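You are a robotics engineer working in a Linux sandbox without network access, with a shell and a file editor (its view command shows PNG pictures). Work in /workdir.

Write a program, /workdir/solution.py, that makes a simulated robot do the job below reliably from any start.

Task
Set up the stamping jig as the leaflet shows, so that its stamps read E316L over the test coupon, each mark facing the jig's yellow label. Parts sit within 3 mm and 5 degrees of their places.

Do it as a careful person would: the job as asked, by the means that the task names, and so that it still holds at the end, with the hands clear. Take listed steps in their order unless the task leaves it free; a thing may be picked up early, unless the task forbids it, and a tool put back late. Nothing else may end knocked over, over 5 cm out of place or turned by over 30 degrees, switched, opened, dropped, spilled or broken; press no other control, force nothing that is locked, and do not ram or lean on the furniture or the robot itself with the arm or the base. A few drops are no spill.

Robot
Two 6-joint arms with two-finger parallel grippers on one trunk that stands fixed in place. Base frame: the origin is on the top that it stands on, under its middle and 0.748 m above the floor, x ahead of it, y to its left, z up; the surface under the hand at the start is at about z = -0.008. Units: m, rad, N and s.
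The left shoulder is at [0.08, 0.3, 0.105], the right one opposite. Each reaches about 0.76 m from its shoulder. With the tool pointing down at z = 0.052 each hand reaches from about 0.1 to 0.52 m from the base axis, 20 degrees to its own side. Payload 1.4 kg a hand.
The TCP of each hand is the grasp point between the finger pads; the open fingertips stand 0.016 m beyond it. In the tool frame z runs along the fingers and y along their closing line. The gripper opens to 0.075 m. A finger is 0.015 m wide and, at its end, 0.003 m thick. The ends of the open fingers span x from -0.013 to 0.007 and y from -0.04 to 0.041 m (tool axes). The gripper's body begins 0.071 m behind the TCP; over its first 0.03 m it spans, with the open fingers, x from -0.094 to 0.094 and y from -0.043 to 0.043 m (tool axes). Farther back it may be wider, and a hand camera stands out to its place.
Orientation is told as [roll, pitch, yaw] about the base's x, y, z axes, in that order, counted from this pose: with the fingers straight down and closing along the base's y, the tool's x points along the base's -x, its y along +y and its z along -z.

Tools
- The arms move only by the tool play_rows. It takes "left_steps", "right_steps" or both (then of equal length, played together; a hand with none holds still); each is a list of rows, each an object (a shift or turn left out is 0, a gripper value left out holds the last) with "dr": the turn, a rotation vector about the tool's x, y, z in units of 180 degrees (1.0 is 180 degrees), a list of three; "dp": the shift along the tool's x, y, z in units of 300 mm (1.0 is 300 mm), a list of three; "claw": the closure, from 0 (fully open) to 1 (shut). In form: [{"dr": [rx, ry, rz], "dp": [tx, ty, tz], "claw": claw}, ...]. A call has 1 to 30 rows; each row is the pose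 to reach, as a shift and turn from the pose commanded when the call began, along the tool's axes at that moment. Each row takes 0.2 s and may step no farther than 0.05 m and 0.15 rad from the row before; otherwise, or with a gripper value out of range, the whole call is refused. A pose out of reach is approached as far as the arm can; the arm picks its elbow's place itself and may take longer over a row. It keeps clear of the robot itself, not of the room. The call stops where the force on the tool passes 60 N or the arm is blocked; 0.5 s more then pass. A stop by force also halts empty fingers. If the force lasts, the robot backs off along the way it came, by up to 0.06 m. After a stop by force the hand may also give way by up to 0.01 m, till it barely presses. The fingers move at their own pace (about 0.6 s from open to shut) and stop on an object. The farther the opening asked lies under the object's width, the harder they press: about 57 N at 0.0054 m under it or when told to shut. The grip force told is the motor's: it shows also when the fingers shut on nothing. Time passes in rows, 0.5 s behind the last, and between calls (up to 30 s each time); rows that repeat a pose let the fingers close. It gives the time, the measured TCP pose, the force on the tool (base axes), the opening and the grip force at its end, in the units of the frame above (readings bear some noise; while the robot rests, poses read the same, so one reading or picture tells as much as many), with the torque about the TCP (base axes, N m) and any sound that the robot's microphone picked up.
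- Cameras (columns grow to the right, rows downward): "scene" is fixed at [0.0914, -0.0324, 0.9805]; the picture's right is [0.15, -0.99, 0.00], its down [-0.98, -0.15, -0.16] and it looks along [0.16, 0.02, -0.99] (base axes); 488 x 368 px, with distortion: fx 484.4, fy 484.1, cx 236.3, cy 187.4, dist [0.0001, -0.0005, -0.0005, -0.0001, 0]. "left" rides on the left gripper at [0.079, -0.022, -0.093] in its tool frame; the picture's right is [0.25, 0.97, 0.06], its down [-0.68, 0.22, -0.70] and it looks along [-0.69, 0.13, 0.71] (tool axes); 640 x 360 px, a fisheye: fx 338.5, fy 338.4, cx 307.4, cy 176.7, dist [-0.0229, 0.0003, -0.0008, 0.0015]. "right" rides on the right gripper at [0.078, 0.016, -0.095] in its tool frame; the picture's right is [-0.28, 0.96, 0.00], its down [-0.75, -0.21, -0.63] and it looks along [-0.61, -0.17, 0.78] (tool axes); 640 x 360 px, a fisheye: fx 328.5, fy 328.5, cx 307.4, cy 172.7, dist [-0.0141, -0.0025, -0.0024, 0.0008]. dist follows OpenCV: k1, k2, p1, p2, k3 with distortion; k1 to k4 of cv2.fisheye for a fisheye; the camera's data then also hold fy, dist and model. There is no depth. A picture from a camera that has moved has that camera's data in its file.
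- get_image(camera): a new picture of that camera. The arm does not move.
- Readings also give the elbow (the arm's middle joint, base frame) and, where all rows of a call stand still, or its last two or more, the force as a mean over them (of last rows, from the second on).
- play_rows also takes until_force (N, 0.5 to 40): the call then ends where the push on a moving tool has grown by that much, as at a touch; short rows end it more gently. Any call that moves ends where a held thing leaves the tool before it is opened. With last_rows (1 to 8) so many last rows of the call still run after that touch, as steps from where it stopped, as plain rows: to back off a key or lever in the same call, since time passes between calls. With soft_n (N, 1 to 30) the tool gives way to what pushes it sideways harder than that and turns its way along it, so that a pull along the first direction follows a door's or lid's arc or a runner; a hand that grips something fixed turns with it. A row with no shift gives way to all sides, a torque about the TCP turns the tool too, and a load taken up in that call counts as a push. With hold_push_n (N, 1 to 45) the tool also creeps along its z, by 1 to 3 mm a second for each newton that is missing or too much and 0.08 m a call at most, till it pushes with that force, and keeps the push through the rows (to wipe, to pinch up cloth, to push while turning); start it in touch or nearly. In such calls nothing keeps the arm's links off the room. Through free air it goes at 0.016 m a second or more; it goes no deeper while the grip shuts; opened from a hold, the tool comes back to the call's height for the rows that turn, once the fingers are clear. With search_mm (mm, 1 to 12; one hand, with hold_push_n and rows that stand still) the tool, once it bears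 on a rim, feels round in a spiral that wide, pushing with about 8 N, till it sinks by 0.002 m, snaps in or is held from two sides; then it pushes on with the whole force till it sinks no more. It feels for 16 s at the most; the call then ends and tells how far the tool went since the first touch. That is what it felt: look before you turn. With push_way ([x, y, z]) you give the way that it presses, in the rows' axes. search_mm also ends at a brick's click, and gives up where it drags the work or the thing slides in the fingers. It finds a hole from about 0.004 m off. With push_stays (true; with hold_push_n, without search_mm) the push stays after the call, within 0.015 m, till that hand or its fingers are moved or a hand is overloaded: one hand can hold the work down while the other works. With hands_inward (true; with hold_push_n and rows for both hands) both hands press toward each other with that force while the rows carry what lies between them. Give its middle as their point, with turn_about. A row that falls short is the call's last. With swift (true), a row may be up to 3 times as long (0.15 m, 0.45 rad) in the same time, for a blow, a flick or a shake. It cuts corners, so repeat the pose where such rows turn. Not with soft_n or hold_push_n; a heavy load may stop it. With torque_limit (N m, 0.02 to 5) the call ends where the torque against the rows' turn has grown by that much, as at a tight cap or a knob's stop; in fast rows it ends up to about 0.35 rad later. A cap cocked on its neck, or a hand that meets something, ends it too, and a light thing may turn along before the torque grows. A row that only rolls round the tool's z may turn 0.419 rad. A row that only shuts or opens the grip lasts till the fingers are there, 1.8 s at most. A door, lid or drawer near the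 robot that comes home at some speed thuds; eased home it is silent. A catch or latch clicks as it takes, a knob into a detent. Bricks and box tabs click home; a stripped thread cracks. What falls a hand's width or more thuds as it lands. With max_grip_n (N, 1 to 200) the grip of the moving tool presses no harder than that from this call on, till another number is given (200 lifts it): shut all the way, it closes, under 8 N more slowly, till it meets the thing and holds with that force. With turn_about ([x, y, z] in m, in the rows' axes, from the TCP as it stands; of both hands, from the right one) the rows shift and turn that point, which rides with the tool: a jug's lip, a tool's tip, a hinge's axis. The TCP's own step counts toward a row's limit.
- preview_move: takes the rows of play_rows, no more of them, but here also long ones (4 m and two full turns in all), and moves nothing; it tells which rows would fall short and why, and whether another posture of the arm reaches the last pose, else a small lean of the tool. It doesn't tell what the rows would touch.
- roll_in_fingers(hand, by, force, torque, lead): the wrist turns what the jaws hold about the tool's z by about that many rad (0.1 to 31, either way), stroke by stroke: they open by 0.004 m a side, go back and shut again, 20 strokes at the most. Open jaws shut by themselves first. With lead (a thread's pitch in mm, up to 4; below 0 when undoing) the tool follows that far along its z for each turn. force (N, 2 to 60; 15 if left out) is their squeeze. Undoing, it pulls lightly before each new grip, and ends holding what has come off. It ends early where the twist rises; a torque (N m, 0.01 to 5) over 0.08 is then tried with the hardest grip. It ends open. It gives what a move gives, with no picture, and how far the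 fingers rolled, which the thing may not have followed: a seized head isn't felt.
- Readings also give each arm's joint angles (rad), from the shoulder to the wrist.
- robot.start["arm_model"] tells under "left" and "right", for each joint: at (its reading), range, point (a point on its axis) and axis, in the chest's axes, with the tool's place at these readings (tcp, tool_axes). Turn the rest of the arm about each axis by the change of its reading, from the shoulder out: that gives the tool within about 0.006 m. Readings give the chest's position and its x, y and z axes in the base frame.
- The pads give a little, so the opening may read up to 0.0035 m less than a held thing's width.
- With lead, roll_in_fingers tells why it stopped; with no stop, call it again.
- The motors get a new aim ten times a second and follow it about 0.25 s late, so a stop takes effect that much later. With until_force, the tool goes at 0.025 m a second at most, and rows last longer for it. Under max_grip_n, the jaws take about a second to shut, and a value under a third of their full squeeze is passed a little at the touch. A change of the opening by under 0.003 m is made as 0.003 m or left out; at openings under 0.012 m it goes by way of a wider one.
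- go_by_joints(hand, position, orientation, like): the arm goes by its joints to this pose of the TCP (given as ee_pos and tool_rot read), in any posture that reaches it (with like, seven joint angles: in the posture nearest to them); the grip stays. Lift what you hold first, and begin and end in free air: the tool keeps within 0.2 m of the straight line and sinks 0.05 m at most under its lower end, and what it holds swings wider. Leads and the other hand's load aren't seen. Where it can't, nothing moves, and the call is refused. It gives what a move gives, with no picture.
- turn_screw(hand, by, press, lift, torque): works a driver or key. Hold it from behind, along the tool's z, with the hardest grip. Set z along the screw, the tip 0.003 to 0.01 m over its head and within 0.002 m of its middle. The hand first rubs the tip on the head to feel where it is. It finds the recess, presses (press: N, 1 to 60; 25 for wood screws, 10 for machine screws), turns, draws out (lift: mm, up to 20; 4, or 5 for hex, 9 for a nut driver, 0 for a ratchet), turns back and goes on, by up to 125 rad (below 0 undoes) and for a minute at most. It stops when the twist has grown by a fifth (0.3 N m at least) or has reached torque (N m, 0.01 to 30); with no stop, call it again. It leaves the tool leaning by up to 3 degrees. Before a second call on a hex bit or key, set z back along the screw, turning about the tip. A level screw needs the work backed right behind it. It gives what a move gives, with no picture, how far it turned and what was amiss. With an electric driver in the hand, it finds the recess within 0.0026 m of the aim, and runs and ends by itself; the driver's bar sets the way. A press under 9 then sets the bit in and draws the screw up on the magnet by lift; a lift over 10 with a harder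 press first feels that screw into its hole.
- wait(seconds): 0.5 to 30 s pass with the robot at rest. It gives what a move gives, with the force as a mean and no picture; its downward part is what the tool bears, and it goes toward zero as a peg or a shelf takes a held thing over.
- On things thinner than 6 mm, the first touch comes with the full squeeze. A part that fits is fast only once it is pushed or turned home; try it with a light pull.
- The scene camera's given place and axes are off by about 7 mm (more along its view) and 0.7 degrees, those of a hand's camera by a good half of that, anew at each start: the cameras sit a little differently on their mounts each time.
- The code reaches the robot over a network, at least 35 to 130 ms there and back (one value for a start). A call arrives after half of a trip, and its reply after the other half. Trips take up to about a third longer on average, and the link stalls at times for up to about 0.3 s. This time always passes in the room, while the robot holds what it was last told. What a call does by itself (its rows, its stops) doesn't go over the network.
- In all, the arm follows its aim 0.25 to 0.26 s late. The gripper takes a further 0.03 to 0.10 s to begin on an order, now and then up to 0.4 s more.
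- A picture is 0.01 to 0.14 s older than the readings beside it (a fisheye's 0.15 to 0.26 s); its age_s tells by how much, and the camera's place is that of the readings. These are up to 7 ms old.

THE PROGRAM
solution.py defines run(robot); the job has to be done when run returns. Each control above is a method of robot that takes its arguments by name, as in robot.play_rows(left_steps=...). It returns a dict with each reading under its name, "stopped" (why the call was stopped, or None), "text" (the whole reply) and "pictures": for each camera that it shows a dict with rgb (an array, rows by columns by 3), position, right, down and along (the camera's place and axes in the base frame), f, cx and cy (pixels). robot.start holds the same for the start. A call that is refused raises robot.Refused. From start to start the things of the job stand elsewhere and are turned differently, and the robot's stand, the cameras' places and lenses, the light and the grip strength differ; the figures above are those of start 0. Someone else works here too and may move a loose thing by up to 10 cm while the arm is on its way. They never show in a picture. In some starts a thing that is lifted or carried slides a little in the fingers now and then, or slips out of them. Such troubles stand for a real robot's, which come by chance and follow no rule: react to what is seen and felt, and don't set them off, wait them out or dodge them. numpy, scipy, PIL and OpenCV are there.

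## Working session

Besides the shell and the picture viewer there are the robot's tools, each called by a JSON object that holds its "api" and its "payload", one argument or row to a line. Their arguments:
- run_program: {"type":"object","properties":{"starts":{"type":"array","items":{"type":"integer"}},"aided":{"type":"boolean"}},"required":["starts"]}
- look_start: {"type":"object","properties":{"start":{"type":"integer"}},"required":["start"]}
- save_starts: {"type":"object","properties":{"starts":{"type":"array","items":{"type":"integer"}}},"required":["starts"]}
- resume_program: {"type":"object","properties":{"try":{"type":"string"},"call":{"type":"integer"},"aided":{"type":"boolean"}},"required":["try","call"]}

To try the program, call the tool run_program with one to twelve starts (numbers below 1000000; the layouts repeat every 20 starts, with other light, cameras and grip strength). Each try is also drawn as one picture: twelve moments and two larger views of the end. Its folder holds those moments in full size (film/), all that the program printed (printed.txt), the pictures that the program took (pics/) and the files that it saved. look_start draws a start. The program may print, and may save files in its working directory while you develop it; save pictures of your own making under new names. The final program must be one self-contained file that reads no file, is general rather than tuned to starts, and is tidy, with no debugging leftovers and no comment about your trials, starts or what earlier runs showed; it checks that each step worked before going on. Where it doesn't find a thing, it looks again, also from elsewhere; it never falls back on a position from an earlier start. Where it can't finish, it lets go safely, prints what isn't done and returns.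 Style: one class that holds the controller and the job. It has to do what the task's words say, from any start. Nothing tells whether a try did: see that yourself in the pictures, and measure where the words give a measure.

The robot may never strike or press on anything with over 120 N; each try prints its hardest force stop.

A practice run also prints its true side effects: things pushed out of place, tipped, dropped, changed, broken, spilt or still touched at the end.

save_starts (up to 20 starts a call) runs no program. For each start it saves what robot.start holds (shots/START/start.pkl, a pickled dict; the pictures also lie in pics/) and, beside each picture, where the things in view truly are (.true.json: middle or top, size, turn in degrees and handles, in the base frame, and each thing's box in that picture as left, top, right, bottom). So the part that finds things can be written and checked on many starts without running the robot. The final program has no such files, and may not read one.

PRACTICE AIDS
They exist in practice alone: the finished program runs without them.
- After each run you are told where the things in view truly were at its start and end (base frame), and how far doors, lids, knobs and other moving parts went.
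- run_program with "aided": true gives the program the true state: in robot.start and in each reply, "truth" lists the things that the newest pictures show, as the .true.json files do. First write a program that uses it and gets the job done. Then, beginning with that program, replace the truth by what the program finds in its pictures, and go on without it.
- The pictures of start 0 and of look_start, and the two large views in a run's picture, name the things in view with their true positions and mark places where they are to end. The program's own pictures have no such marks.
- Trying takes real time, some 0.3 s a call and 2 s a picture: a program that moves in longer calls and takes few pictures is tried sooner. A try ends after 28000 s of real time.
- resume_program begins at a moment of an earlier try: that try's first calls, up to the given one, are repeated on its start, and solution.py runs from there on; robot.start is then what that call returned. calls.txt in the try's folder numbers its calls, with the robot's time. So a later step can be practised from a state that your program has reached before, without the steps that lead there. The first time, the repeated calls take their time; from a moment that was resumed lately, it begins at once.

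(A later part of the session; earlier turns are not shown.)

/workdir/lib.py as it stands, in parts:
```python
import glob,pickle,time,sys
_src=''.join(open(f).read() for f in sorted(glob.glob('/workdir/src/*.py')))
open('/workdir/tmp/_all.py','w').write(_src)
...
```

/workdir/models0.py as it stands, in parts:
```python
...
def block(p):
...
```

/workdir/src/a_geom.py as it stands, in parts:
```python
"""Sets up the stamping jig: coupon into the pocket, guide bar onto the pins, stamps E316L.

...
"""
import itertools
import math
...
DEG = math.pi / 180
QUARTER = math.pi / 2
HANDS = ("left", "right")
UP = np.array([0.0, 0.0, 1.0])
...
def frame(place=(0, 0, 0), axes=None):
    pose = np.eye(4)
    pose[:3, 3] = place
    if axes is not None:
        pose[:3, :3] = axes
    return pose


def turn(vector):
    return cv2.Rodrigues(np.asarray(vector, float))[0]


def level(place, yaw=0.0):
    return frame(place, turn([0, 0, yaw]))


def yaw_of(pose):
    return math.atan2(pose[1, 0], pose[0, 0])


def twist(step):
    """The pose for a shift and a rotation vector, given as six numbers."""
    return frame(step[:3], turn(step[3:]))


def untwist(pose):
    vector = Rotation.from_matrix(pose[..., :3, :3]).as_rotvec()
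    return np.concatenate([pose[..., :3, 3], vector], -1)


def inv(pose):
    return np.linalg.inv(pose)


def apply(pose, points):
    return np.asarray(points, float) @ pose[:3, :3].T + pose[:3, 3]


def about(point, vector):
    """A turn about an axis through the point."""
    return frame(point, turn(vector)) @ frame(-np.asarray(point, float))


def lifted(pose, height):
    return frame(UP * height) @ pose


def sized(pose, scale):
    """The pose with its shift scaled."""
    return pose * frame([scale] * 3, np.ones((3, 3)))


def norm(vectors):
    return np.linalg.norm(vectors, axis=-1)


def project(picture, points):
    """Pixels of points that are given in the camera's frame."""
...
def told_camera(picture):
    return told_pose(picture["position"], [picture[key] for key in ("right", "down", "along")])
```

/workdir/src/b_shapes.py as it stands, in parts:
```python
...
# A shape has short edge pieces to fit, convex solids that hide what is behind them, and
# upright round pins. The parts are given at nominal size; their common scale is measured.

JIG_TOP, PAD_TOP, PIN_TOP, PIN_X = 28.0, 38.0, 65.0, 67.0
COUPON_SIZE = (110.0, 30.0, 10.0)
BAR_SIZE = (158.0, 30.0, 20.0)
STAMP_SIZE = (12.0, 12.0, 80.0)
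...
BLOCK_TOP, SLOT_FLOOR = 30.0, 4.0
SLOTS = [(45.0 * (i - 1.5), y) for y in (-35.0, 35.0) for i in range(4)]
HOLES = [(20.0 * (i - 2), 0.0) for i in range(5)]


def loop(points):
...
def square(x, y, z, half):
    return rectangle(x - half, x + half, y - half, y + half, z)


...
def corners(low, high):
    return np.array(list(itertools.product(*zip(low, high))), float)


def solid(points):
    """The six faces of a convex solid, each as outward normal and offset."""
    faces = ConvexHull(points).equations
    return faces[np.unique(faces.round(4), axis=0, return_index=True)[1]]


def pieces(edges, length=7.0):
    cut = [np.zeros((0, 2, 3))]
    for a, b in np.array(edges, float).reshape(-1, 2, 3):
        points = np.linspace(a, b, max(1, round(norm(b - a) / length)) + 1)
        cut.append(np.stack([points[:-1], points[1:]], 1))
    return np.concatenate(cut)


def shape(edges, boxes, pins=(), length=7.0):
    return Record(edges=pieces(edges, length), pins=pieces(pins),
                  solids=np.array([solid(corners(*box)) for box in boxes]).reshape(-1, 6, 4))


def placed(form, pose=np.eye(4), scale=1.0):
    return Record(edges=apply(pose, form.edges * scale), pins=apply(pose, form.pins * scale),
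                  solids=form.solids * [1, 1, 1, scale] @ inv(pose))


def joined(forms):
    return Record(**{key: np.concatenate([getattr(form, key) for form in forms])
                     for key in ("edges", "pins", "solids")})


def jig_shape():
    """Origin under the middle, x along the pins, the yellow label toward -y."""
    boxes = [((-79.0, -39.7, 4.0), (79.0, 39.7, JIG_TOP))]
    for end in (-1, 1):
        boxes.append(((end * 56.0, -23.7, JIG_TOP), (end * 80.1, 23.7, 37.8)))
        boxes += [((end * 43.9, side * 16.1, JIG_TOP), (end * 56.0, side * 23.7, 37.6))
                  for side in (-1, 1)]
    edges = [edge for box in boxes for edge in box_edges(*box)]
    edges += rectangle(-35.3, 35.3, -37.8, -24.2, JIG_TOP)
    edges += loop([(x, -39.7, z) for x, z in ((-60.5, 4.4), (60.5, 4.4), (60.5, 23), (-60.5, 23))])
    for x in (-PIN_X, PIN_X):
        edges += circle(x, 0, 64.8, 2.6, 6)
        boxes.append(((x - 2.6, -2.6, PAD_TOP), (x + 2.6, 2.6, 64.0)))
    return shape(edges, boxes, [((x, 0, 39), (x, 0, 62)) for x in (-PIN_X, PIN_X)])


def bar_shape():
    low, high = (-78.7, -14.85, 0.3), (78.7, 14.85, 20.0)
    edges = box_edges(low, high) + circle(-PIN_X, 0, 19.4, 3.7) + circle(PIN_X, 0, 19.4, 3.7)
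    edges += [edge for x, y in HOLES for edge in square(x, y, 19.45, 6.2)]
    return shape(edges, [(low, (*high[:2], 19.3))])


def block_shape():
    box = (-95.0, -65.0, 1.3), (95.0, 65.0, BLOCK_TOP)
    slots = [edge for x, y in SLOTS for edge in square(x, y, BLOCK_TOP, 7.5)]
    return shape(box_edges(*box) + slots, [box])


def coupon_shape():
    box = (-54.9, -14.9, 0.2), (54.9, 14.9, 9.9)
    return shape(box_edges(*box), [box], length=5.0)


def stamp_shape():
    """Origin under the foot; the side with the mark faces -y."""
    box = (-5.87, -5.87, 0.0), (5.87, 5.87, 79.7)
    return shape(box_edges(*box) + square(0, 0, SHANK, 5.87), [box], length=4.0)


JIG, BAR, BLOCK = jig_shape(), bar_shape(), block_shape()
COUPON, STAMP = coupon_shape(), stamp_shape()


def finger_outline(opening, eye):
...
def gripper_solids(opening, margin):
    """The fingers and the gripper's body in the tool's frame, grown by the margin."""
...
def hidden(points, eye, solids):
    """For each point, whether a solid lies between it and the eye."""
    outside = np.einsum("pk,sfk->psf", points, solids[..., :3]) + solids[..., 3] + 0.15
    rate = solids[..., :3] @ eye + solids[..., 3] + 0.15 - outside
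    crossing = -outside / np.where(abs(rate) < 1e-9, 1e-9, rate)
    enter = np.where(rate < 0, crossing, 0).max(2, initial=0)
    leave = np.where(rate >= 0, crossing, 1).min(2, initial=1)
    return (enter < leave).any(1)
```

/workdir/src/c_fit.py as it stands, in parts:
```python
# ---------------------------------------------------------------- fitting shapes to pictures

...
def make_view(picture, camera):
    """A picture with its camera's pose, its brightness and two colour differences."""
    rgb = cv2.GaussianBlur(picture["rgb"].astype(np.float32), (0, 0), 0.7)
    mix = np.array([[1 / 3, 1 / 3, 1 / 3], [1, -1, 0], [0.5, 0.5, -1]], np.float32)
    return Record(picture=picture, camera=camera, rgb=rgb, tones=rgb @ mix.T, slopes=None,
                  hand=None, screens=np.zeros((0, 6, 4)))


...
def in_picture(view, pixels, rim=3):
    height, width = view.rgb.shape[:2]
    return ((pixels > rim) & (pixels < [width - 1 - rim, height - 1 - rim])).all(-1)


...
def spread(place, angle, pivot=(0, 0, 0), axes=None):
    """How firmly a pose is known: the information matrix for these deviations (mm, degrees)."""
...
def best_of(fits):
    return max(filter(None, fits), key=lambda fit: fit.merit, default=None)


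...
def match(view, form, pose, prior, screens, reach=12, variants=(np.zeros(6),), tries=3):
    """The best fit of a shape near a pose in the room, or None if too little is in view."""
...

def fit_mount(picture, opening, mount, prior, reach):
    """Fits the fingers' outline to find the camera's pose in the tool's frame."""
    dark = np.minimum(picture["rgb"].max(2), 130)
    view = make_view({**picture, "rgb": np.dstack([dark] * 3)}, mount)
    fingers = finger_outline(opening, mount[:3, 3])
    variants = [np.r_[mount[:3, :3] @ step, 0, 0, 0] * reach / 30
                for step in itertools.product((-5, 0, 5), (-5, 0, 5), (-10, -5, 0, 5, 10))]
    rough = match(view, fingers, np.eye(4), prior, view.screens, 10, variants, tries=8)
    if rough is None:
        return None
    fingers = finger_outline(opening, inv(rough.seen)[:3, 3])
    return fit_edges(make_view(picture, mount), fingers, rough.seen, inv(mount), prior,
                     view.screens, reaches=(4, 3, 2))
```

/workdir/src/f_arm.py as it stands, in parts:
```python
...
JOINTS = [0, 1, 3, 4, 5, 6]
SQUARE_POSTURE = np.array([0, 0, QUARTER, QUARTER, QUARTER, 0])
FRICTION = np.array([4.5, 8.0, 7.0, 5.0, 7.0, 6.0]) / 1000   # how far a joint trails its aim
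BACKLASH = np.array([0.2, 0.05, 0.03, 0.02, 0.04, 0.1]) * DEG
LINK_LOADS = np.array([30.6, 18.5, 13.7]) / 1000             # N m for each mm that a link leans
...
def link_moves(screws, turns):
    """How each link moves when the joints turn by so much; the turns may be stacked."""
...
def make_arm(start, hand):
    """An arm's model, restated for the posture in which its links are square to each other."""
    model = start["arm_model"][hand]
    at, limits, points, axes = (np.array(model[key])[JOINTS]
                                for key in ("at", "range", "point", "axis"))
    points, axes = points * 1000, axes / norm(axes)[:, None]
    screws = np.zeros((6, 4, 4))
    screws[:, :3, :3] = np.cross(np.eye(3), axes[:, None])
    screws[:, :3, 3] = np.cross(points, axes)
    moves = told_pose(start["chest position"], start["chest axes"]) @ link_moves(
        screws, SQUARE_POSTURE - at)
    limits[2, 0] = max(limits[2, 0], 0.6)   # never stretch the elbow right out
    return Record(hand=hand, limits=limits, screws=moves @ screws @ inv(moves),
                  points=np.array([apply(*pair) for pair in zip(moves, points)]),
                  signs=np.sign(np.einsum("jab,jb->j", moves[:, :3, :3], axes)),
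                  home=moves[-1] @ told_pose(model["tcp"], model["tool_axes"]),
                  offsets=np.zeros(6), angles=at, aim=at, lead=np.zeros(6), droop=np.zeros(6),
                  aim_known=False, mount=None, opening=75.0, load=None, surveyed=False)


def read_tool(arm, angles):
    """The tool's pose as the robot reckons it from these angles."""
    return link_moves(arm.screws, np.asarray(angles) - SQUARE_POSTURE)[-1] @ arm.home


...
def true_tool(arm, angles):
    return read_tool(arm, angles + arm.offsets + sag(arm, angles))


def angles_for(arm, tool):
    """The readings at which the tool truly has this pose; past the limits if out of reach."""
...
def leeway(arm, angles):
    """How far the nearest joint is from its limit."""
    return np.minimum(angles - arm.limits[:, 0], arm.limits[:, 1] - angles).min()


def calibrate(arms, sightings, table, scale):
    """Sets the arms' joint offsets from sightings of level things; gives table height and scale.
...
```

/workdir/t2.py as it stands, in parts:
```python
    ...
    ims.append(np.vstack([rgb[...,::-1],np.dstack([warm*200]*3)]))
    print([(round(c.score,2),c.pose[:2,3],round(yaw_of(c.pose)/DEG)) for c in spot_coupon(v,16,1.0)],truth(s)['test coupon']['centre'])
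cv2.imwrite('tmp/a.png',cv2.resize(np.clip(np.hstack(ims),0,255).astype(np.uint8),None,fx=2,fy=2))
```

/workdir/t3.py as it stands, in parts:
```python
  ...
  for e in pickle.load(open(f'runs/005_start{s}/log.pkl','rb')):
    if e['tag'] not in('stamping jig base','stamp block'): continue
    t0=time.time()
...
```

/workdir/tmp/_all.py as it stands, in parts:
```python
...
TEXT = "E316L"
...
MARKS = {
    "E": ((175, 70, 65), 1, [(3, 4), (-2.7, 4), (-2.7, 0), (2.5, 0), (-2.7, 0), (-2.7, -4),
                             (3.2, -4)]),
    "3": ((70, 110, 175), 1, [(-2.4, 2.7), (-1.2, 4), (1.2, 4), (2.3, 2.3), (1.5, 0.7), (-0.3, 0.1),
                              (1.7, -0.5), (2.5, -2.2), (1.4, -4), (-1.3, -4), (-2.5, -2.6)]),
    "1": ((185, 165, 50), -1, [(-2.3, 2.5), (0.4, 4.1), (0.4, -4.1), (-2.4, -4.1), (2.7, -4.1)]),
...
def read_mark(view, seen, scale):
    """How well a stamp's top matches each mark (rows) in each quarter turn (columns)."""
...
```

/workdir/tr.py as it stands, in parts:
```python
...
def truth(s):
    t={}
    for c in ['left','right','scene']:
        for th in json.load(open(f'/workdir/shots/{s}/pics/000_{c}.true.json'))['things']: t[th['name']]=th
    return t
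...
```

```bash
cd /workdir && cat > src/g_job.py <<'EOF'
# ---------------------------------------------------------------- the job

DOWN = frame(axes=np.diag([-1.0, 1.0, -1.0]))   # the tool with its fingers straight down
PAD, FINGERTIP = np.array([0.0, 0.0, 8.0]), np.array([0.0, 0.0, 16.0])
WIDE_OPEN = 75.0
CEILING = 145.0   # above the table; nothing within reach is as high
FOUND = 0.27      # the least score of a fit that is believed


def make_thing(name, form, size, spot=None, socket=None, goal=None):
    """A thing lies loose at a pose, sits in a socket at a seat, or is held by an arm."""
    return Record(name=name, form=form, size=np.array(size), spot=spot, goal=goal, pose=None,
                  socket=socket, seat=socket and socket.seat, arm=None, held=None,
                  moves=0, tries=0, evidence=np.zeros((len(MARKS), 4)), mark=None)


def make_socket(name, holder, place, rim):
    return Record(name=name, holder=holder, seat=level(place), depth=rim - place[2])


class StampingJigJob:
    """Controls both arms and does the job, looking before and after every step."""

    def __init__(self, robot):
        self.robot = robot
        self.arms = [make_arm(robot.start, hand) for hand in HANDS]
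        self.table, self.scale, self.sightings = 0.0, 1.0, []
        self.jig = make_thing("jig", JIG, (160, 80, PAD_TOP), spot_jig)
        self.block = make_thing("stamp block", BLOCK, (190, 130, BLOCK_TOP), spot_block)
        self.coupon = make_thing("test coupon", COUPON, COUPON_SIZE, spot_coupon,
                                 goal=make_socket("pocket", self.jig, (0, 0, JIG_TOP), PAD_TOP))
        self.bar = make_thing("guide bar", BAR, BAR_SIZE, spot_bar,
                              goal=make_socket("pins", self.jig, (0, 0, PAD_TOP), PIN_TOP))
        self.slots = [make_socket(f"slot {n}", self.block, (*place, SLOT_FLOOR), BLOCK_TOP)
                      for n, place in enumerate(SLOTS)]
        self.holes = [make_socket(f"hole {n}", self.bar, (*place, 0), BAR_SIZE[2])
                      for n, place in enumerate(HOLES)]
        self.stamps = [make_thing(f"stamp from {slot.name}", STAMP, STAMP_SIZE, socket=slot)
                       for slot in self.slots]
        self.things = [self.jig, self.block, self.coupon, self.bar] + self.stamps
        self.read(robot.start)

    # ------------------------------------------------------------ where things are

    def tool(self, arm):
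        return true_tool(arm, arm.angles - arm.slack)

    def pose(self, thing):
        if thing.arm:
            return self.tool(thing.arm) @ thing.held
        if thing.socket:
            return self.pose(thing.socket.holder) @ sized(thing.seat, self.scale)
        return thing.pose

    def seat_pose(self, socket, quarter):
        seat = socket.seat @ level((0, 0, 0), quarter * QUARTER)
        return self.pose(socket.holder) @ sized(seat, self.scale)

    def root(self, thing):
        return self.root(thing.socket.holder) if thing.socket else thing

    def is_known(self, thing):
        return self.pose(self.root(thing)) is not None

    def family(self, root):
        return [thing for thing in self.things if self.root(thing) is root]

    def others(self, things):
        return [thing for thing in self.things if thing not in things and self.is_known(thing)]

    def shape_of(self, things, origin):
        """The things as one shape, in the frame with this pose."""
        forms = [placed(thing.form, inv(origin) @ self.pose(thing), self.scale) for thing in things]
        return joined(forms + [shape([], [])])

    def top_of(self, thing):
        return apply(self.pose(thing), UP * thing.size * self.scale)

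    # ------------------------------------------------------------ moving

    def read(self, reply):
        for arm in self.arms:
            angles = np.array(reply[f"{arm.hand}_joint angles"])[JOINTS]
            arm.slack = np.clip(arm.slack + angles - arm.angles, -BACKLASH, BACKLASH)
            arm.angles, arm.opening = angles, reply[f"{arm.hand}_opening"] * 1000

    def play(self, arm, aims, **grip):
        """Plays joint aims as rows; False if they were not played to their end."""
        for first in range(0, len(aims), 30):
            part = np.clip(aims[first:first + 30], *(arm.limits + [0.005, -0.005]).T)
            steps = untwist(inv(read_tool(arm, arm.aim)) @ read_tool(arm, part))
            rows = [{"dp": (step[:3] / 300).tolist(), "dr": (step[3:] / math.pi).tolist(), **grip}
                    for step in steps]
            reply = self.robot.play_rows(**{f"{arm.hand}_steps": rows})
            self.read(reply)
            if reply["stopped"] or "as far as the arm can" in reply["text"]:
                arm.aim, arm.aim_known = arm.angles, False
                return False
            arm.aim = part[-1]
        return True

    def renew_aim(self, arm):
        """Rows count from the last command; after a stop, this makes that command known again."""
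        tool = read_tool(arm, arm.aim)
        orientation = Rotation.from_matrix((tool @ DOWN)[:3, :3]).as_euler("xyz")
        with contextlib.suppress(self.robot.Refused):
            self.read(self.robot.go_by_joints(
                hand=arm.hand, position=(tool[:3, 3] / 1000).tolist(),
                orientation=orientation.tolist(), like=np.insert(arm.aim, 2, 0).tolist()))
            arm.aim_known = True

    def follow(self, arm, path, pace=0.09):
        """Goes through joint readings, aiming ahead of them by friction and droop."""
        aims, last = [], arm.angles
        for goal in path:
            count = math.ceil(max(abs(goal - last) @ [1, 1, 1, 1, 1, 0.7] / pace, 1))
            for angles in np.linspace(last, goal, count + 1)[1:]:
                arm.lead = np.clip(arm.lead + 2 * (angles - last), -FRICTION, FRICTION)
                aims.append(angles + arm.lead + arm.droop)
                last = angles
        return self.play(arm, aims + aims[-1:])

    def arrive(self, arm, path, pace=0.09):
        """Follows a path through free air, and learns the droop from where the arm stops."""
        arrived = self.follow(arm, path, pace)
        if arrived:
            arm.droop = np.clip(arm.droop + 0.4 * (path[-1] - arm.angles), -0.03, 0.03)
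        return arrived

    def line(self, arm, start, end):
        """Joint readings along a straight way of the tool."""
        step = untwist(inv(start) @ end)
        shares = np.linspace(0, 1, math.ceil(norm(step[:3]) / 6 + 1.01))[1:]
        return [angles_for(arm, start @ twist(step * share)) for share in shares]

    def glide(self, arm, tool):
        return self.arrive(arm, self.line(arm, self.tool(arm), tool), pace=0.04)

    def grip(self, arm, opening):
        self.play(arm, [arm.aim] * 2, claw=1 - min(opening / WIDE_OPEN, 1))

    def lowest(self, arm, tool):
        points = [FINGERTIP]
        if arm.load:
            points.extend(apply(arm.load.held, arm.load.form.edges[:, 0] * self.scale))
        return apply(tool, points)[:, 2].min()

    def climb(self, arm, angles, height):
        """The way up by this height: straight, or from the shoulder where the wrist can't."""
        path, count = [angles], math.ceil(height / 12)
        for _ in range(count):
            tool = true_tool(arm, path[-1])
            higher = angles_for(arm, lifted(tool, height / count))
            if leeway(arm, higher) < 0.04:
                reach = max(norm((tool[:3, 3] - arm.points[0])[:2]) - 20, 100)
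                higher = path[-1] - np.eye(6)[1] * height / count / reach
            path.append(higher)
        return path

    def way_up(self, arm, angles):
        missing = self.table + CEILING - self.lowest(arm, true_tool(arm, angles))
        return self.climb(arm, angles, missing)

    def travel(self, arm, tool):
        """Up, across above everything, and down to a pose."""
        if not arm.aim_known:
            self.follow(arm, self.way_up(arm, arm.angles))
            self.renew_aim(arm)
        up, down = self.way_up(arm, arm.angles), self.way_up(arm, angles_for(arm, tool))
        across = [self.way_up(arm, angles)[-1] for angles in np.linspace(up[-1], down[-1], 7)[1:-1]]
        arm.parked = False
        return self.arrive(arm, up + across + down[-1:] * 2 + down[::-1])

    def park(self, arm):
        if not arm.parked:
            side = np.sign(arm.points[0, 1])
            place = np.r_[arm.points[0, :2] + [160, 105 * side], self.table + CEILING + 20]
            arm.parked = self.travel(arm, level(place, 0.55 * side) @ DOWN @ twist(-0.2 * np.eye(6)[4]))

    def freedom(self, arm, tool):
        """The joints' leeway at a pose; none if the camera nears the mast or the upper arm."""
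        angles, camera = angles_for(arm, tool), (tool @ arm.mount)[:3, 3]
        upper_arm = apply(link_moves(arm.screws, angles - SQUARE_POSTURE)[1],
                          np.linspace(arm.points[1], arm.points[2], 9))
        clear = norm(camera[:2]) > 85 and norm(upper_arm - camera).min() > 80
        return leeway(arm, angles) if clear else -1.0

    def settle(self, arm, goal, carried, tolerance):
        """Nudges as few joints as will do till a frame that the tool carries is at the goal.

        The joints stick and then jump, so each one that moves adds an error of its own.
        """
        def error(change):
            tool = true_tool(arm, arm.angles - arm.slack + change)
            return untwist(inv(goal) @ tool @ carried) / (tolerance * np.repeat([1, DEG], 3))

        urge = np.zeros(6)
        for _ in range(20):
            miss = error(0)
            if abs(miss).max() < 1:
                return True
            slopes = (error(np.eye(6) * 1e-4) - miss).T / 1e-4
            options = []
            for used in itertools.product((0, 1), repeat=6):
                moves = np.linalg.lstsq(slopes * used, -miss, rcond=None)[0] * used
                scatter = slopes * np.maximum(SCATTER, 0.003 - abs(moves)) * used
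                options.append((norm(miss + slopes @ moves) ** 2 + (scatter ** 2).sum(), moves))
            moves = min(options[1:], key=lambda option: option[0])[1]
            ways, before = np.sign(moves), arm.angles
            arm.lead = ways * FRICTION
            urge = np.where(urge * ways > 0, urge, 0)
            taken_up = ways * BACKLASH - abs(ways) * arm.slack
            if not self.play(arm, [before + moves + taken_up + arm.lead + arm.droop + urge] * 2):
                return False
            urge = np.where(abs(arm.angles - before) < 0.0011, urge + 0.002 * ways, 0)
            arm.droop += 0.15 * np.clip(before + moves + taken_up - arm.angles, -0.004, 0.004)
        return False

    # ------------------------------------------------------------ seeing

    def measure_mount(self, arm, picture):
        told = inv(read_tool(arm, arm.angles)) @ told_camera(picture)
        fit = fit_mount(picture, arm.opening, told)
        arm.mount = inv(fit.seen) if fit else told
        return fit and fit.score > 0.4

    def take_picture(self, camera):
        return self.robot.get_image(camera=camera)["pictures"][camera]

    def take_view(self, arm):
        view = make_view(self.take_picture(arm.hand), self.tool(arm) @ arm.mount)
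        view.hand, view.screens = arm.hand, gripper_solids(arm.opening, 1.5) @ arm.mount
        return view

    def look_pose(self, arm, point, yaw):
        """A pose above everything from which the point shows under the fingertips."""
        ray = FINGERTIP + [12, 0, 0] - arm.mount[:3, 3]
        outward = np.cross(point - arm.points[0], UP)
        options = itertools.product(range(-180, 180, 15), range(0, 45, 4))
        for swing, lean in sorted(options, key=lambda option: abs(option[0]) + 2 * option[1]):
            axes = turn(outward / norm(outward) * lean * DEG) @ turn(UP * (yaw + swing * DEG))
            tool = frame(point, axes) @ DOWN @ frame(-arm.mount[:3, 3])
            missing = self.table + CEILING - self.lowest(arm, tool)
            tool = tool @ frame(ray * missing / (tool[2, :3] @ ray))
            if self.freedom(arm, tool) > 0.05:
                return tool
        return None

    def look_at(self, arm, point, yaw):
        """Moves so that the camera sees the point, and gives the view; None if it can't."""
        tool = self.look_pose(arm, point, yaw)
        for other in self.arms:
            if other is not arm:
                self.park(other)
        return self.take_view(arm) if tool is not None and self.travel(arm, tool) else None

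    def nearest_arm(self, point):
        return min(self.arms, key=lambda arm: (not arm.load, norm(point - arm.points[0])))

    def bearing(self, arm, point):
        return math.atan2(point[1] - arm.points[0, 1], point[0] - arm.points[0, 0])

    def fit(self, view, things, pose, prior, **search):
        """Fits the things as one shape, with the first of them near this pose."""
        form = joined([placed(thing.form, self.pose_in(things[0], thing), self.scale)
                       for thing in things])
        screens = np.concatenate([view.screens, self.shape_of(self.others(things), view.camera).solids])
        fit = match(view, form, pose, prior, screens, **search)
        return fit if fit and fit.score > FOUND else None

    def pose_in(self, holder, thing):
        if thing is holder:
            return np.eye(4)
        return self.pose_in(holder, thing.socket.holder) @ sized(thing.seat, self.scale)

    def guesses(self, view, thing):
        """Poses of a loose thing that its colours suggest."""
        foot = self.table + (12 if thing.goal else 0)
        return [guess.pose for guess in thing.spot(view, foot, self.scale)]

    def recognise(self, view, thing):
        """The best fit of a loose thing anywhere in the view."""
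        def widely(pose):
            eye = apply(inv(pose), view.camera[:3, 3])
            variants = [np.r_[eye * nearer, 0, pitch * DEG, yaw * DEG]
                        for nearer in (-0.1, -0.05, 0, 0.05, 0.1) for yaw in (-8, -4, 0, 4, 8)
                        for pitch in ((-7, 0, 7) if thing.goal else (0,))]
            prior = spread(18, (3, 6 if thing.goal else 3, 8))
            return self.fit(view, self.family(thing), pose, prior, reach=36, variants=variants)

        last = [] if thing.pose is None else [thing.pose]
        best = best_of(widely(pose) for pose in last + self.guesses(view, thing))
        if best:
            best = best_of([best] + [self.fit(view, self.family(thing), best.pose @ twin, spread(4, 2))
                                     for twin in thing.form.twins])
        return best

    def see(self, view, thing):
        """Measures a thing, and what it sits in, near where it is expected."""
        if view is None or thing.socket and not self.see(view, thing.socket.holder):
            return False
        if thing.socket:
            prior = spread((1.0, 1.0, 0.7), (1, 1, 4) if thing.form is STAMP else 0.4)
            fit = self.fit(view, [thing], self.pose(thing), prior, reach=8)
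            if fit:
                thing.seat = sized(inv(self.pose(thing.socket.holder)) @ fit.pose, 1 / self.scale)
            return bool(fit)
        variants = [np.r_[0, 0, z, 0, 0, yaw * DEG] for z in (-4, 0, 4) for yaw in (-2, 0, 2)]
        fit = self.fit(view, self.family(thing), levelled(thing.pose), spread((5, 5, 3), (0.6, 0.6, 2)),
                       reach=20, variants=variants)
        if not fit or fit.score < 0.35:
            fit = best_of([fit, self.recognise(view, thing)])
        if fit:
            thing.pose = fit.pose
        return bool(fit)

    def see_load(self, view, arm):
        """Measures how the held part lies in the fingers; it may have slid or swung."""
        part, tool = arm.load, inv(arm.load.held)
        pad, axes = apply(tool, PAD), tool[:3, :3]
        slides = [untwist(tool @ frame((x, 0, z)) @ about(PAD, (0, swing * DEG, 0)) @ part.held)
                  for x in (-4, 0, 4) for z in (-4, 0, 4, 8) for swing in (-12, -6, 0, 6, 12)]
        firm = self.fit(view, [part], self.pose(part),
                        spread((1.0, 0.4, 1.5), (0.5, 0.7, 0.5), pad, axes), reach=6)
        slid = self.fit(view, [part], self.pose(part), spread((4, 0.5, 5), (0.7, 6, 0.7), pad, axes),
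                        reach=6, variants=slides, tries=5)
        fit = slid if slid and (not firm or slid.score > firm.score + 0.04) else firm
        if fit:
            part.held = arm.mount @ fit.seen
        return bool(fit)

    def read_stamp(self, view, stamp):
        """Adds what the stamp's top shows in this view to the evidence of its mark."""
        seen = inv(view.camera) @ self.pose(stamp)
        rim = apply(seen, np.array(square(0, 0, STAMP_SIZE[2], 5))[:, 0] * self.scale)
        pixels = project(view.picture, rim)
        screens = np.concatenate([view.screens, self.shape_of(self.others([stamp]), view.camera).solids])
        if in_picture(view, pixels).all() and not hidden(rim, np.zeros(3), screens).any():
            area = cv2.contourArea(pixels.astype(np.float32))
            stamp.evidence += area * read_mark(view, seen, self.scale)

    def places_to_look(self, thing):
        if thing.pose is not None:
            yield self.top_of(thing)
        for arm in self.arms:
            self.park(arm)
        picture = self.take_picture("scene")
        for pose in self.guesses(make_view(picture, told_camera(picture)), thing):
            if pose[0, 3] < 480:
                yield apply(pose, UP * thing.size)
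        for y, x in itertools.product((0, 150, 300, -150, -300), (200, 310)):
            yield np.array([x, y, self.table])

    def locate(self, thing):
        """Finds a loose thing and confirms it from a second side; gives the arm that saw it."""
        for place in self.places_to_look(thing):
            arm = self.nearest_arm(place)
            view = self.look_at(arm, place, self.bearing(arm, place))
            first = view and self.recognise(view, thing)
            if first:
                thing.pose = first.pose
                view = self.look_at(arm, self.top_of(thing), self.bearing(arm, place) + 0.6)
                second = view and self.recognise(view, thing)
                if second and norm((second.pose - first.pose)[:3, 3]) < 25:
                    thing.pose = second.pose
                    return arm
        thing.pose = None
        return None

    def survey(self, arm, thing, swings):
        """Looks at the jig or the block from several sides, which calibrates the arm."""
        views = []
        for swing in swings:
            top = self.top_of(thing)
            view = self.look_at(arm, top, self.bearing(arm, top) + swing * DEG)
            fit = view and self.recognise(view, thing)
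            if not fit:
                continue
            if thing is self.block and (inv(thing.pose) @ fit.pose)[0, 0] < 0:
                fit = self.fit(view, self.family(thing), fit.pose @ HALF_TURN, spread(4, 2)) or fit
            if abs(untwist(inv(thing.pose) @ fit.pose) / np.repeat([30, 0.25], 3)).max() > 1:
                thing.moves += 1
            self.sightings.append(Record(
                key=(thing.name, thing.moves), arm=arm, angles=arm.angles - arm.slack, pose=fit.pose,
                seen=sized(fit.seen, 1 / self.scale), firmness=fit.firmness))
            self.table, self.scale = calibrate(self.arms, self.sightings, self.table, self.scale)
            view.camera = self.tool(arm) @ arm.mount
            thing.pose = view.camera @ sized(self.sightings[-1].seen, self.scale)
            views.append((view, self.sightings[-1]))
        return views

    def identify_stamps(self, views):
        for view, sighting in views:
            self.block.pose = view.camera @ sized(sighting.seen, self.scale)
            for stamp in self.stamps:
                if self.see(view, stamp):
                    self.read_stamp(view, stamp)
        scores = np.array([stamp.evidence.max(1) for stamp in self.stamps])
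        for stamp, mark in zip(self.stamps, linear_sum_assignment(-scores)[1]):
            sign = list(MARKS)[mark]
            stamp.name, stamp.mark = f"stamp {sign}", mark
            stamp.goal = self.holes[TEXT.index(sign)] if sign in TEXT else None

    # ------------------------------------------------------------ planning

    def grasps(self, part):
        """Poses of the tool in the part's frame."""
        quarters = range(4) if part.form is STAMP else (0, 2)
        for quarter, tilt in itertools.product(quarters, np.arange(-25, 26, 5) * DEG):
            height = max(part.size[2] * self.scale - 9, 9.5 + 6 * abs(math.sin(tilt)))
            yield (level(UP * height, quarter * QUARTER) @ DOWN @ frame(axes=turn([0, tilt, 0]))
                   @ frame(-PAD))

    def goal_quarters(self, part):
        if part.form is STAMP:
            return [-part.evidence[part.mark].argmax() % 4]
        return [0, 2]

    def touches(self, points, tool, opening, margin):
        points = apply(inv(tool), points)
        solids = np.concatenate([gripper_solids(opening, margin), [WRIST - [0, 0, 0, margin]]])
        return (np.einsum("pk,sfk->psf", points, solids[..., :3]) + solids[..., 3] < 0).all(2).any()

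    def free_opening(self, part, tool, points):
        """The widest useful opening at which the fingers are clear of other things."""
        width = part.size[1] * self.scale
        return width + next((extra for extra in (26, 12)
                             if not self.touches(points, tool, width + extra, 2)), 4)

    def obstacles(self, part):
        return self.shape_of(self.others([part]), np.eye(4)).edges[:, 0]

    def strain(self, arm, part, grasp, pose, depth, points):
        """How awkward it is to hold the part at this pose and to lift it out; inf if it can't be."""
        tool = pose @ grasp
        room = min(self.freedom(arm, lifted(tool, height)) for height in (0, depth + 12))
        width = part.size[1] * self.scale
        if room < 0.05 or self.touches(points, tool, width, -2.5):
            return math.inf
        return ((grasp[2, 0] / 0.3) ** 2 + 0.15 / room + self.touches(points, tool, width, 1)
                + 6 / (self.free_opening(part, tool, points) - width))

    def plan(self, part):
        """The next move of a part: into its goal, or into a socket for a new grip."""
        points = self.obstacles(part)

        def cheapest(holds, stops):
            moves = [Record(cost=hold.cost + stop.cost + self.strain(
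                hold.arm, part, hold.grasp, self.seat_pose(stop.socket, stop.quarter),
                stop.socket.depth, points), arm=hold.arm, grasp=hold.grasp, socket=stop.socket,
                quarter=stop.quarter) for hold in holds for stop in stops]
            return sorted((move for move in moves if move.cost < math.inf), key=lambda m: m.cost)[:1]

        any_hold = [Record(cost=0, arm=arm, grasp=grasp)
                    for arm in self.arms for grasp in self.grasps(part)]
        if part.arm:
            holds = [Record(cost=0, arm=part.arm, grasp=inv(part.held))]
        else:
            holds = [Record(cost=self.strain(hold.arm, part, hold.grasp, self.pose(part), 24, points),
                            arm=hold.arm, grasp=hold.grasp) for hold in any_hold]
            holds = [hold for hold in holds if hold.cost < math.inf]
        taken = [thing.socket for thing in self.stamps if thing is not part]
        rests = [Record(cost=0, socket=socket, quarter=quarter)
                 for socket in self.slots + self.holes for quarter in range(4)
                 if part.form is STAMP and socket not in taken]
        stops = [Record(cost=0, socket=part.goal, quarter=q) for q in self.goal_quarters(part)]
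        for _ in range(3):
            for move in cheapest(holds, stops):
                return move
            onward = [move for hold in any_hold for move in cheapest([hold], stops)]
            stops = [move for rest in rests for move in cheapest(onward, [rest])]
        return None

    # ------------------------------------------------------------ handling

    def is_holding(self, arm):
        return abs(arm.opening + 1.5 - arm.load.size[1] * self.scale) < 3.5

    def let_go(self, arm, opening):
        part = arm.load
        part.pose = self.pose(part)
        self.grip(arm, opening)
        arm.load = part.arm = None
        arm.droop = np.zeros(6)

    def pick(self, part, arm, grasp):
        planned = self.pose(part)

        def is_there(view):
            if not self.see(view, part):
                return False
            return abs(untwist(inv(planned) @ self.pose(part)) / np.repeat([15, 0.2], 3)).max() < 1

        if not is_there(self.look_at(arm, self.top_of(part), yaw_of(planned @ grasp @ DOWN))):
            return False
        self.grip(arm, self.free_opening(part, self.pose(part) @ grasp, self.obstacles(part)))
        if not (self.travel(arm, lifted(self.pose(part) @ grasp, 30))
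                and is_there(self.take_view(arm))):
            return False
        self.settle(arm, lifted(self.pose(part) @ grasp, 25), np.eye(4), (2, 1.5, 4, 1.5, 2, 1.5))
        self.glide(arm, lifted(self.pose(part) @ grasp, 1))
        if not is_there(self.take_view(arm)):
            return False
        self.settle(arm, self.pose(part) @ grasp, np.eye(4), (1.5, 0.8, 1.2, 0.8, 1.5, 1.2))
        off = untwist(inv(self.tool(arm)) @ self.pose(part) @ grasp) * [1, 0, 1, 0, 1, 0]
        self.grip(arm, 0)
        arm.load, part.arm, part.held = part, arm, twist(off) @ inv(grasp)
        if not self.is_holding(arm):
            self.let_go(arm, arm.opening + 15)
            return False
        depth, part.socket = part.socket.depth if part.socket else 15, None
        self.glide(arm, lifted(self.tool(arm), depth * self.scale + 10))
        return self.is_holding(arm) and self.see_load(self.take_view(arm), arm)

    def lower(self, arm, height):
        """Down by this height; at first by the shoulder alone, which keeps the tool over its spot."""
        tool = self.tool(arm)
        reach = norm((tool[:3, 3] - arm.points[0])[:2]) - 20
        dips = [arm.angles + np.eye(6)[1] * dip / reach for dip in (2, 4, 6, 6)]
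        arm.lead = np.zeros(6)
        line = self.line(arm, lifted(tool, -6), lifted(tool, -height))
        return self.follow(arm, dips + [angles + arm.slack for angles in line], pace=0.025)

    def put(self, part, socket, quarter):
        arm, rim = part.arm, socket.depth * self.scale

        def seat(height=0.0):
            return self.seat_pose(socket, quarter) @ frame(UP * height)

        def is_ready(view):
            return self.is_holding(arm) and self.see(view, socket.holder) and self.see_load(view, arm)

        if not is_ready(self.look_at(arm, seat(rim)[:3, 3], yaw_of(seat() @ inv(part.held) @ DOWN))):
            return False
        aside = np.zeros(3)
        for stamp in self.others([part]):
            away = (seat() - self.pose(stamp))[:3, 3]
            if stamp.form is STAMP and norm(away) < 30:
                aside += 0.5 * away
        if not (self.travel(arm, frame(aside) @ seat(rim + 14) @ inv(part.held))
                and is_ready(self.take_view(arm))):
            return False
        tolerance = np.array([0.45, 0.45, 1.2] + ([1.2, 1.2, 1.5] if part.form is STAMP
                                                  else [0.8, 0.6, 0.3]))
        for attempt in range(6):
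            self.glide(arm, seat(rim + 4) @ inv(part.held))
            for _ in range(4):
                self.settle(arm, seat(rim + 3), part.held, tolerance)
                if not is_ready(self.take_view(arm)):
                    return False
                miss = untwist(inv(seat(rim + 3)) @ self.pose(part)) / np.repeat([1, DEG], 3)
                if (abs(miss) < 1.4 * tolerance).all():
                    break
            self.lower(arm, rim + 4)
            height = (inv(seat()) @ self.pose(part))[2, 3]
            if height < 0.4 * rim:
                if not is_ready(self.take_view(arm)):
                    return False
                if (inv(seat()) @ self.pose(part))[2, 3] < 0.4 * rim:
                    break
        else:
            return False
        self.let_go(arm, self.free_opening(part, self.tool(arm), self.obstacles(part)))
        part.socket, part.seat = socket, socket.seat @ level((0, 0, 0), quarter * QUARTER)
        self.follow(arm, self.climb(arm, arm.angles, 35), pace=0.04)
        self.grip(arm, WIDE_OPEN)
        return self.see(self.take_view(arm), part)

    # ------------------------------------------------------------ the steps

    def is_in_place(self, part):
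        if part.socket is not part.goal:
            return False
        misses = [untwist(inv(self.seat_pose(part.goal, quarter)) @ self.pose(part))
                  for quarter in self.goal_quarters(part)]
        return any(norm(miss[:3]) < 3 and norm(miss[3:]) < 10 * DEG for miss in misses)

    def prepare(self):
        for arm in self.arms:
            measured = self.measure_mount(arm, self.robot.start["pictures"][arm.hand])
            self.park(arm)
            if not measured:
                self.measure_mount(arm, self.take_picture(arm.hand))
        left, right = self.arms
        if not self.locate(self.jig):
            return False
        self.survey(left, self.jig, (-70, -20, 30, 80))
        self.survey(right, self.jig, (-70, 0, 70))
        if not self.locate(self.block):
            return False
        self.identify_stamps(self.survey(right, self.block, (-70, 0, 70)))
        return True

    def advance(self, part):
        if not self.is_known(part) and not self.locate(self.root(part)):
            return
        move = self.plan(part)
        if move and part.arm:
            self.put(part, move.socket, move.quarter)
        elif move:
            self.pick(part, move.arm, move.grasp)
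        if part.arm and not self.is_holding(part.arm):
            self.let_go(part.arm, WIDE_OPEN)
            part.pose = None

    def run(self):
        if self.prepare():
            stamps = sorted((stamp for stamp in self.stamps if stamp.goal), key=lambda s: s.mark)
            for part in [self.coupon, self.bar] + stamps:
                for _ in range(6):
                    if not self.is_in_place(part):
                        self.advance(part)
                if not self.is_in_place(part):
                    print("Not done:", part.name)
                    break
        for arm in self.arms:
            self.park(arm)


def run(robot):
    StampingJigJob(robot).run()
EOF
python3 - <<'EOF'
def sub(f,*pairs):
    p='/workdir/src/'+f; s=open(p).read()
    for a,b in zip(pairs[::2],pairs[1::2]):
        assert s.count(a)==1,(f,a,s.count(a)); s=s.replace(a,b)
    open(p,'w').write(s)
sub('a_geom.py','import itertools','import contextlib\nimport itertools','def yaw_of(pose):','''def levelled(pose):
    """The pose without tilts so small that they come from measuring."""
    angles = Rotation.from_matrix(pose[:3, :3]).as_euler("xyz")
    angles *= abs(angles) > [5 * DEG, 2 * DEG, 0]
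    return frame(pose[:3, 3], Rotation.from_euler("xyz", angles).as_matrix())


def yaw_of(pose):''')
sub('c_fit.py','def fit_mount(picture, opening, mount, prior, reach):','def fit_mount(picture, opening, mount):',' * reach / 30\n','\n','    rough = match(','    prior = spread((3.5, 3.5, 6), 0.3, mount[:3, 3], mount[:3, :3])\n    rough = match(')
sub('f_arm.py','aim_known=False, mount=None, opening=75.0, load=None, surveyed=False)','slack=np.zeros(6), aim_known=False, mount=None, opening=75.0, load=None, parked=False)','BACKLASH =','SCATTER = np.array([2.0, 2.5, 2.0, 1.5, 1.5, 2.0]) / 1000    # by how much it misses a small step\nBACKLASH =')
sub('b_shapes.py','def shape(edges, boxes, pins=(), length=7.0):\n    return Record(edges=pieces(edges, length), pins=pieces(pins),','def shape(edges, boxes, pins=(), twins=(), length=7.0):\n    return Record(edges=pieces(edges, length), pins=pieces(pins), twins=twins,',
'for x in (-PIN_X, PIN_X)])','for x in (-PIN_X, PIN_X)],\n                 [HALF_TURN])',
'[(low, (*high[:2], 19.3))])','[(low, (*high[:2], 19.3))], twins=[frame((x, 0, 0)) for x in (-20, 20)])',
'+ slots, [box])','+ slots, [box],\n                 twins=[frame((x, y, 0)) for x, y in ((-45, 0), (45, 0), (0, -70), (0, 70))])',
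'HOLES = [(20.0 * (i - 2), 0.0) for i in range(5)]\n','HOLES = [(20.0 * (i - 2), 0.0) for i in range(5)]\nHALF_TURN = level((0, 0, 0), math.pi)\n',
'COUPON, STAMP = coupon_shape(), stamp_shape()\n','COUPON, STAMP = coupon_shape(), stamp_shape()\nWRIST = solid(corners((-94, -45, -130), (105, 45, -68)))   # with the camera, in the tool\'s frame\n',
'# upright round pins. The parts','# upright round pins; its twins are poses in which it looks much the same.\n# The parts')
sub('g_job.py','best.pose @ twin,','best.pose @ sized(twin, self.scale),')
EOF
cat > devwrap.py <<'EOF'


# ======== practice logging (not part of the final program)
import pickle as _pk, time as _tm, traceback as _tb
np.set_printoptions(suppress=True, linewidth=220, precision=1)
class _Dev(StampingJigJob):
    def __init__(s, robot):
        s.f=open('log.txt','w'); s.n=0; s.depth=0; s.fits=[]; s.nv=None; s.t0=_tm.process_time(); s.truth={}
        outer=s
        class P:
            start=robot.start; Refused=robot.Refused
            def __getattr__(p,k):
                def call(**kw):
                    r=getattr(robot,k)(**kw); outer.n+=1
                    if r.get('stopped') or 'as far as' in r['text']: outer.log('!!STOP',k,r['stopped'],r['text'][r['text'].find('chest axes'):][60:400].replace('\n',' | '))
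                    for l in r['text'].split('\n'):
                        if 'sound' in l or 'heard' in l: outer.log('!!SOUND',l)
                    for t in r.get('truth') or []: outer.truth[t['name']]=t
                    if 'clock' in r: outer.last=r
                    return r
                return call
        super().__init__(P())
    def log(s,*a): print(f'{s.n:4d}'+' '*(1+s.depth),*a,file=s.f,flush=True)
    def take_picture(s,c):
        p=super().take_picture(c); s.nv=f'{s.n:03d}_{c}'; p['id']=s.nv; return p
    def fit(s,view,things,pose,prior,**k):
        global FOUND
        keep=FOUND; FOUND=-9; f=super().fit(view,things,pose,prior,**k); FOUND=keep
        s.scores=getattr(s,'scores',[])+[round(float(f.score),2) if f else None]
        if f: s.fits.append((view.picture['id'],things[0].name,[(t.name,s.pose_in(things[0],t)) for t in things],s.scale,f.seen,f.score,inv(view.camera)@pose,view.screens,view.camera))
        return f if f and f.score>FOUND else None
    def d(s,a,b):
        e=untwist(inv(a)@b); return np.r_[e[:3],e[3:]/DEG]
    def see(s,view,thing,*a,**k):
        b=s.pose(thing) if s.is_known(thing) else None; seat=thing.seat; s.scores=[]; r=super().see(view,thing,*a,**k)
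        s.log('see',thing.name,r,s.scores,s.d(seat,thing.seat) if thing.socket else s.d(b,s.pose(thing)) if s.is_known(thing) and b is not None else None); s.scores=[]; return r
    def see_load(s,view,arm):
        p=arm.load; b=p.held; s.scores=[]; r=super().see_load(view,arm); s.log('load',r,s.scores,s.d(np.eye(4),p.held@inv(b)),'foot',(p.held-b)[:3,3],'open',round(arm.opening,1)); return r
    def recognise(s,view,thing):
        s.scores=[]; f=super().recognise(view,thing); s.log('recognise',thing.name,s.scores,f and s.d(np.eye(4),f.pose)); return f
    def settle(s,arm,goal,carried,tol):
        n=s.n; b=s.d(goal,s.tool(arm)@carried); r=super().settle(arm,goal,carried,tol); s.log('settle',r,s.n-n,b,'->',s.d(goal,s.tool(arm)@carried),'droop',(arm.droop*1000).round()); s.goal=goal; return r
    def lower(s,arm,h,*a,**k):
        p=arm.load; b=s.d(s.goal,s.pose(p)); r=super().lower(arm,h,*a,**k); s.log('LOWER',p.name,round(h,1),b,'->',s.d(s.goal,s.pose(p)),'F',s.last[arm.hand+'_contact_force']); return r
    def plan(s,part):
        t=_tm.process_time(); m=super().plan(part)
        s.log('plan',part.name,m and (m.arm.hand,round(float(m.cost),1),m.socket.name,int(m.quarter),'tilt',round(math.asin(m.grasp[2,0])/DEG),'k',round(yaw_of(m.grasp@DOWN)/QUARTER)),round(_tm.process_time()-t,1)); return m
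    def survey(s,arm,*a):
        r=super().survey(arm,*a); s.log('calib',round(s.table,1),round(s.scale,3),arm.offsets/DEG); return r
    def finish_log(s):
        for t in s.stamps:
            if t.mark is not None: e=t.evidence/max(t.evidence.max(),1e-9); s.log(t.name,t.socket and t.socket.name,(e[t.mark]*100).round(),round(np.delete(e,t.mark,0).max(),2))
        s.log('cpu',round(_tm.process_time()-s.t0)); _pk.dump(s.fits,open('fits.pkl','wb'))
def _wrap(name):
    def m(s,*a,**k):
        s.log(name.upper(),*[x.name for x in a if hasattr(x,'name')]); s.depth+=1
        try: r=getattr(StampingJigJob,name)(s,*a,**k)
        finally: s.depth-=1
        if not r: s.log('!!',name,'failed')
        return r
    if hasattr(StampingJigJob,name): setattr(_Dev,name,m)
for _n in('pick','put','locate'): _wrap(_n)
def run(robot):
    j=_Dev(robot)
    try: j.run()
    except Exception: j.log(_tb.format_exc()); raise
    finally: j.finish_log()
EOF
cat > build.sh <<'EOF'
#!/bin/sh
cd /workdir; cat src/*.py > solution.py; [ "$1" = final ] || cat devwrap.py >> solution.py; python3 -c "import solution"
EOF
cat > ed.py <<'EOF'
def sub(f,*pairs):
    p=f if f.startswith('/') else '/workdir/src/'+f; s=open(p).read()
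    for a,b in zip(pairs[::2],pairs[1::2]):
        assert s.count(a)==1,(f,a,s.count(a)); s=s.replace(a,b)
    open(p,'w').write(s)
def method(f,name,new):
    """replace a def (any indent) by new text"""
    import re
    p='/workdir/src/'+f; s=open(p).read()
    m=re.search(r'^( *)def '+name+r'\(',s,re.M); ind=m.group(1)
    e=re.compile(r'\n\n+(?= {0,%d}\S)|\n+\Z'%len(ind)).search(s,m.end())
    open(p,'w').write(s[:m.start()]+new.strip('\n')+s[e.start():])
EOF
chmod +x build.sh; ./build.sh
```

```text
(no output)
```

{"api": "run_program", "payload": {
  "starts": [0],
  "aided": true
}}

```text
start 0: the program ran to its end; ended at 800 s after 514 calls; force stops 0; side effects: st blue is still touched; picture: runs/009_start0/film.png
truly, at the start (base frame, m): stamping jig base middle [0.247, 0.008, 0.023], turned -7.0 degrees; test coupon middle [0.223, 0.258, 0.014], turned 99.0 degrees; guide bar middle [0.314, 0.25, 0.021], turned -85.0 degrees; green stamp middle [0.277, -0.173, 0.034], turned 81.0 degrees; white stamp middle [0.27, -0.215, 0.034], turned 81.0 degrees; blue stamp middle [0.337, -0.226, 0.034], turned 81.0 degrees; yellow stamp middle [0.291, -0.087, 0.034], turned 81.0 degrees; red stamp middle [0.351, -0.141, 0.034], turned 81.0 degrees; pink stamp middle [0.344, -0.184, 0.034], turned -99.0 degrees; turntable base middle [0.45, 0.416, 0.039], turned -112.0 degrees; guide board middle [0.274, 0.234, 0.001], turned -90.0 degrees; stamp block middle [0.314, -0.157, 0.006], turned -99.0 degrees; purple stamp middle [0.284, -0.13, 0.034], turned -99.0 degrees; orange stamp middle [0.358, -0.098, 0.034], turned -99.0 degrees; leaflet middle [0.557, 0.108, 0.125], turned -82.0 degrees; blanket middle [0.227, 0.623, 0.014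], its own corners [[0.146, 0.607, -0.005], [0.258, 0.561, -0.007], [0.326, 0.544, -0.007], [0.267, 0.719, -0.007]], 18% lying open
truly, at the end (base frame, m): stamping jig base middle [0.247, 0.008, 0.023], turned -7.0 degrees; test coupon middle [0.247, 0.008, 0.024], turned 173.0 degrees; guide bar middle [0.246, 0.008, 0.039], turned -6.0 degrees; green stamp middle [0.277, -0.173, 0.034], turned 81.0 degrees; white stamp middle [0.27, -0.215, 0.034], turned 81.0 degrees; blue stamp middle [0.233, -0.404, 0.118], turned -32.0 degrees; yellow stamp middle [0.291, -0.087, 0.034], turned 81.0 degrees; red stamp middle [0.285, 0.004, 0.067], turned 175.0 degrees; guide board middle [0.274, 0.234, 0.001], turned -90.0 degrees; blanket middle [0.227, 0.623, 0.014], its own corners [[0.146, 0.607, -0.005], [0.258, 0.561, -0.007], [0.326, 0.544, -0.007], [0.267, 0.719, -0.007]], 18% lying open; turntable base middle [0.45, 0.416, 0.039], turned -112.0 degrees; pink stamp middle [0.344, -0.184, 0.034], turned -99.0 degrees; stamp block middle [0.314, -0.157, 0.006], turned -99.0 degrees; purple stamp middle [0.284, -0.13, 0.034], turned -99.0 degrees; orange stamp middle [0.358, -0.098, 0.034], turned -99.0 degrees; leaflet middle [0.557, 0.108, 0.125], turned -82.0 degrees
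Not done: stamp 3
```

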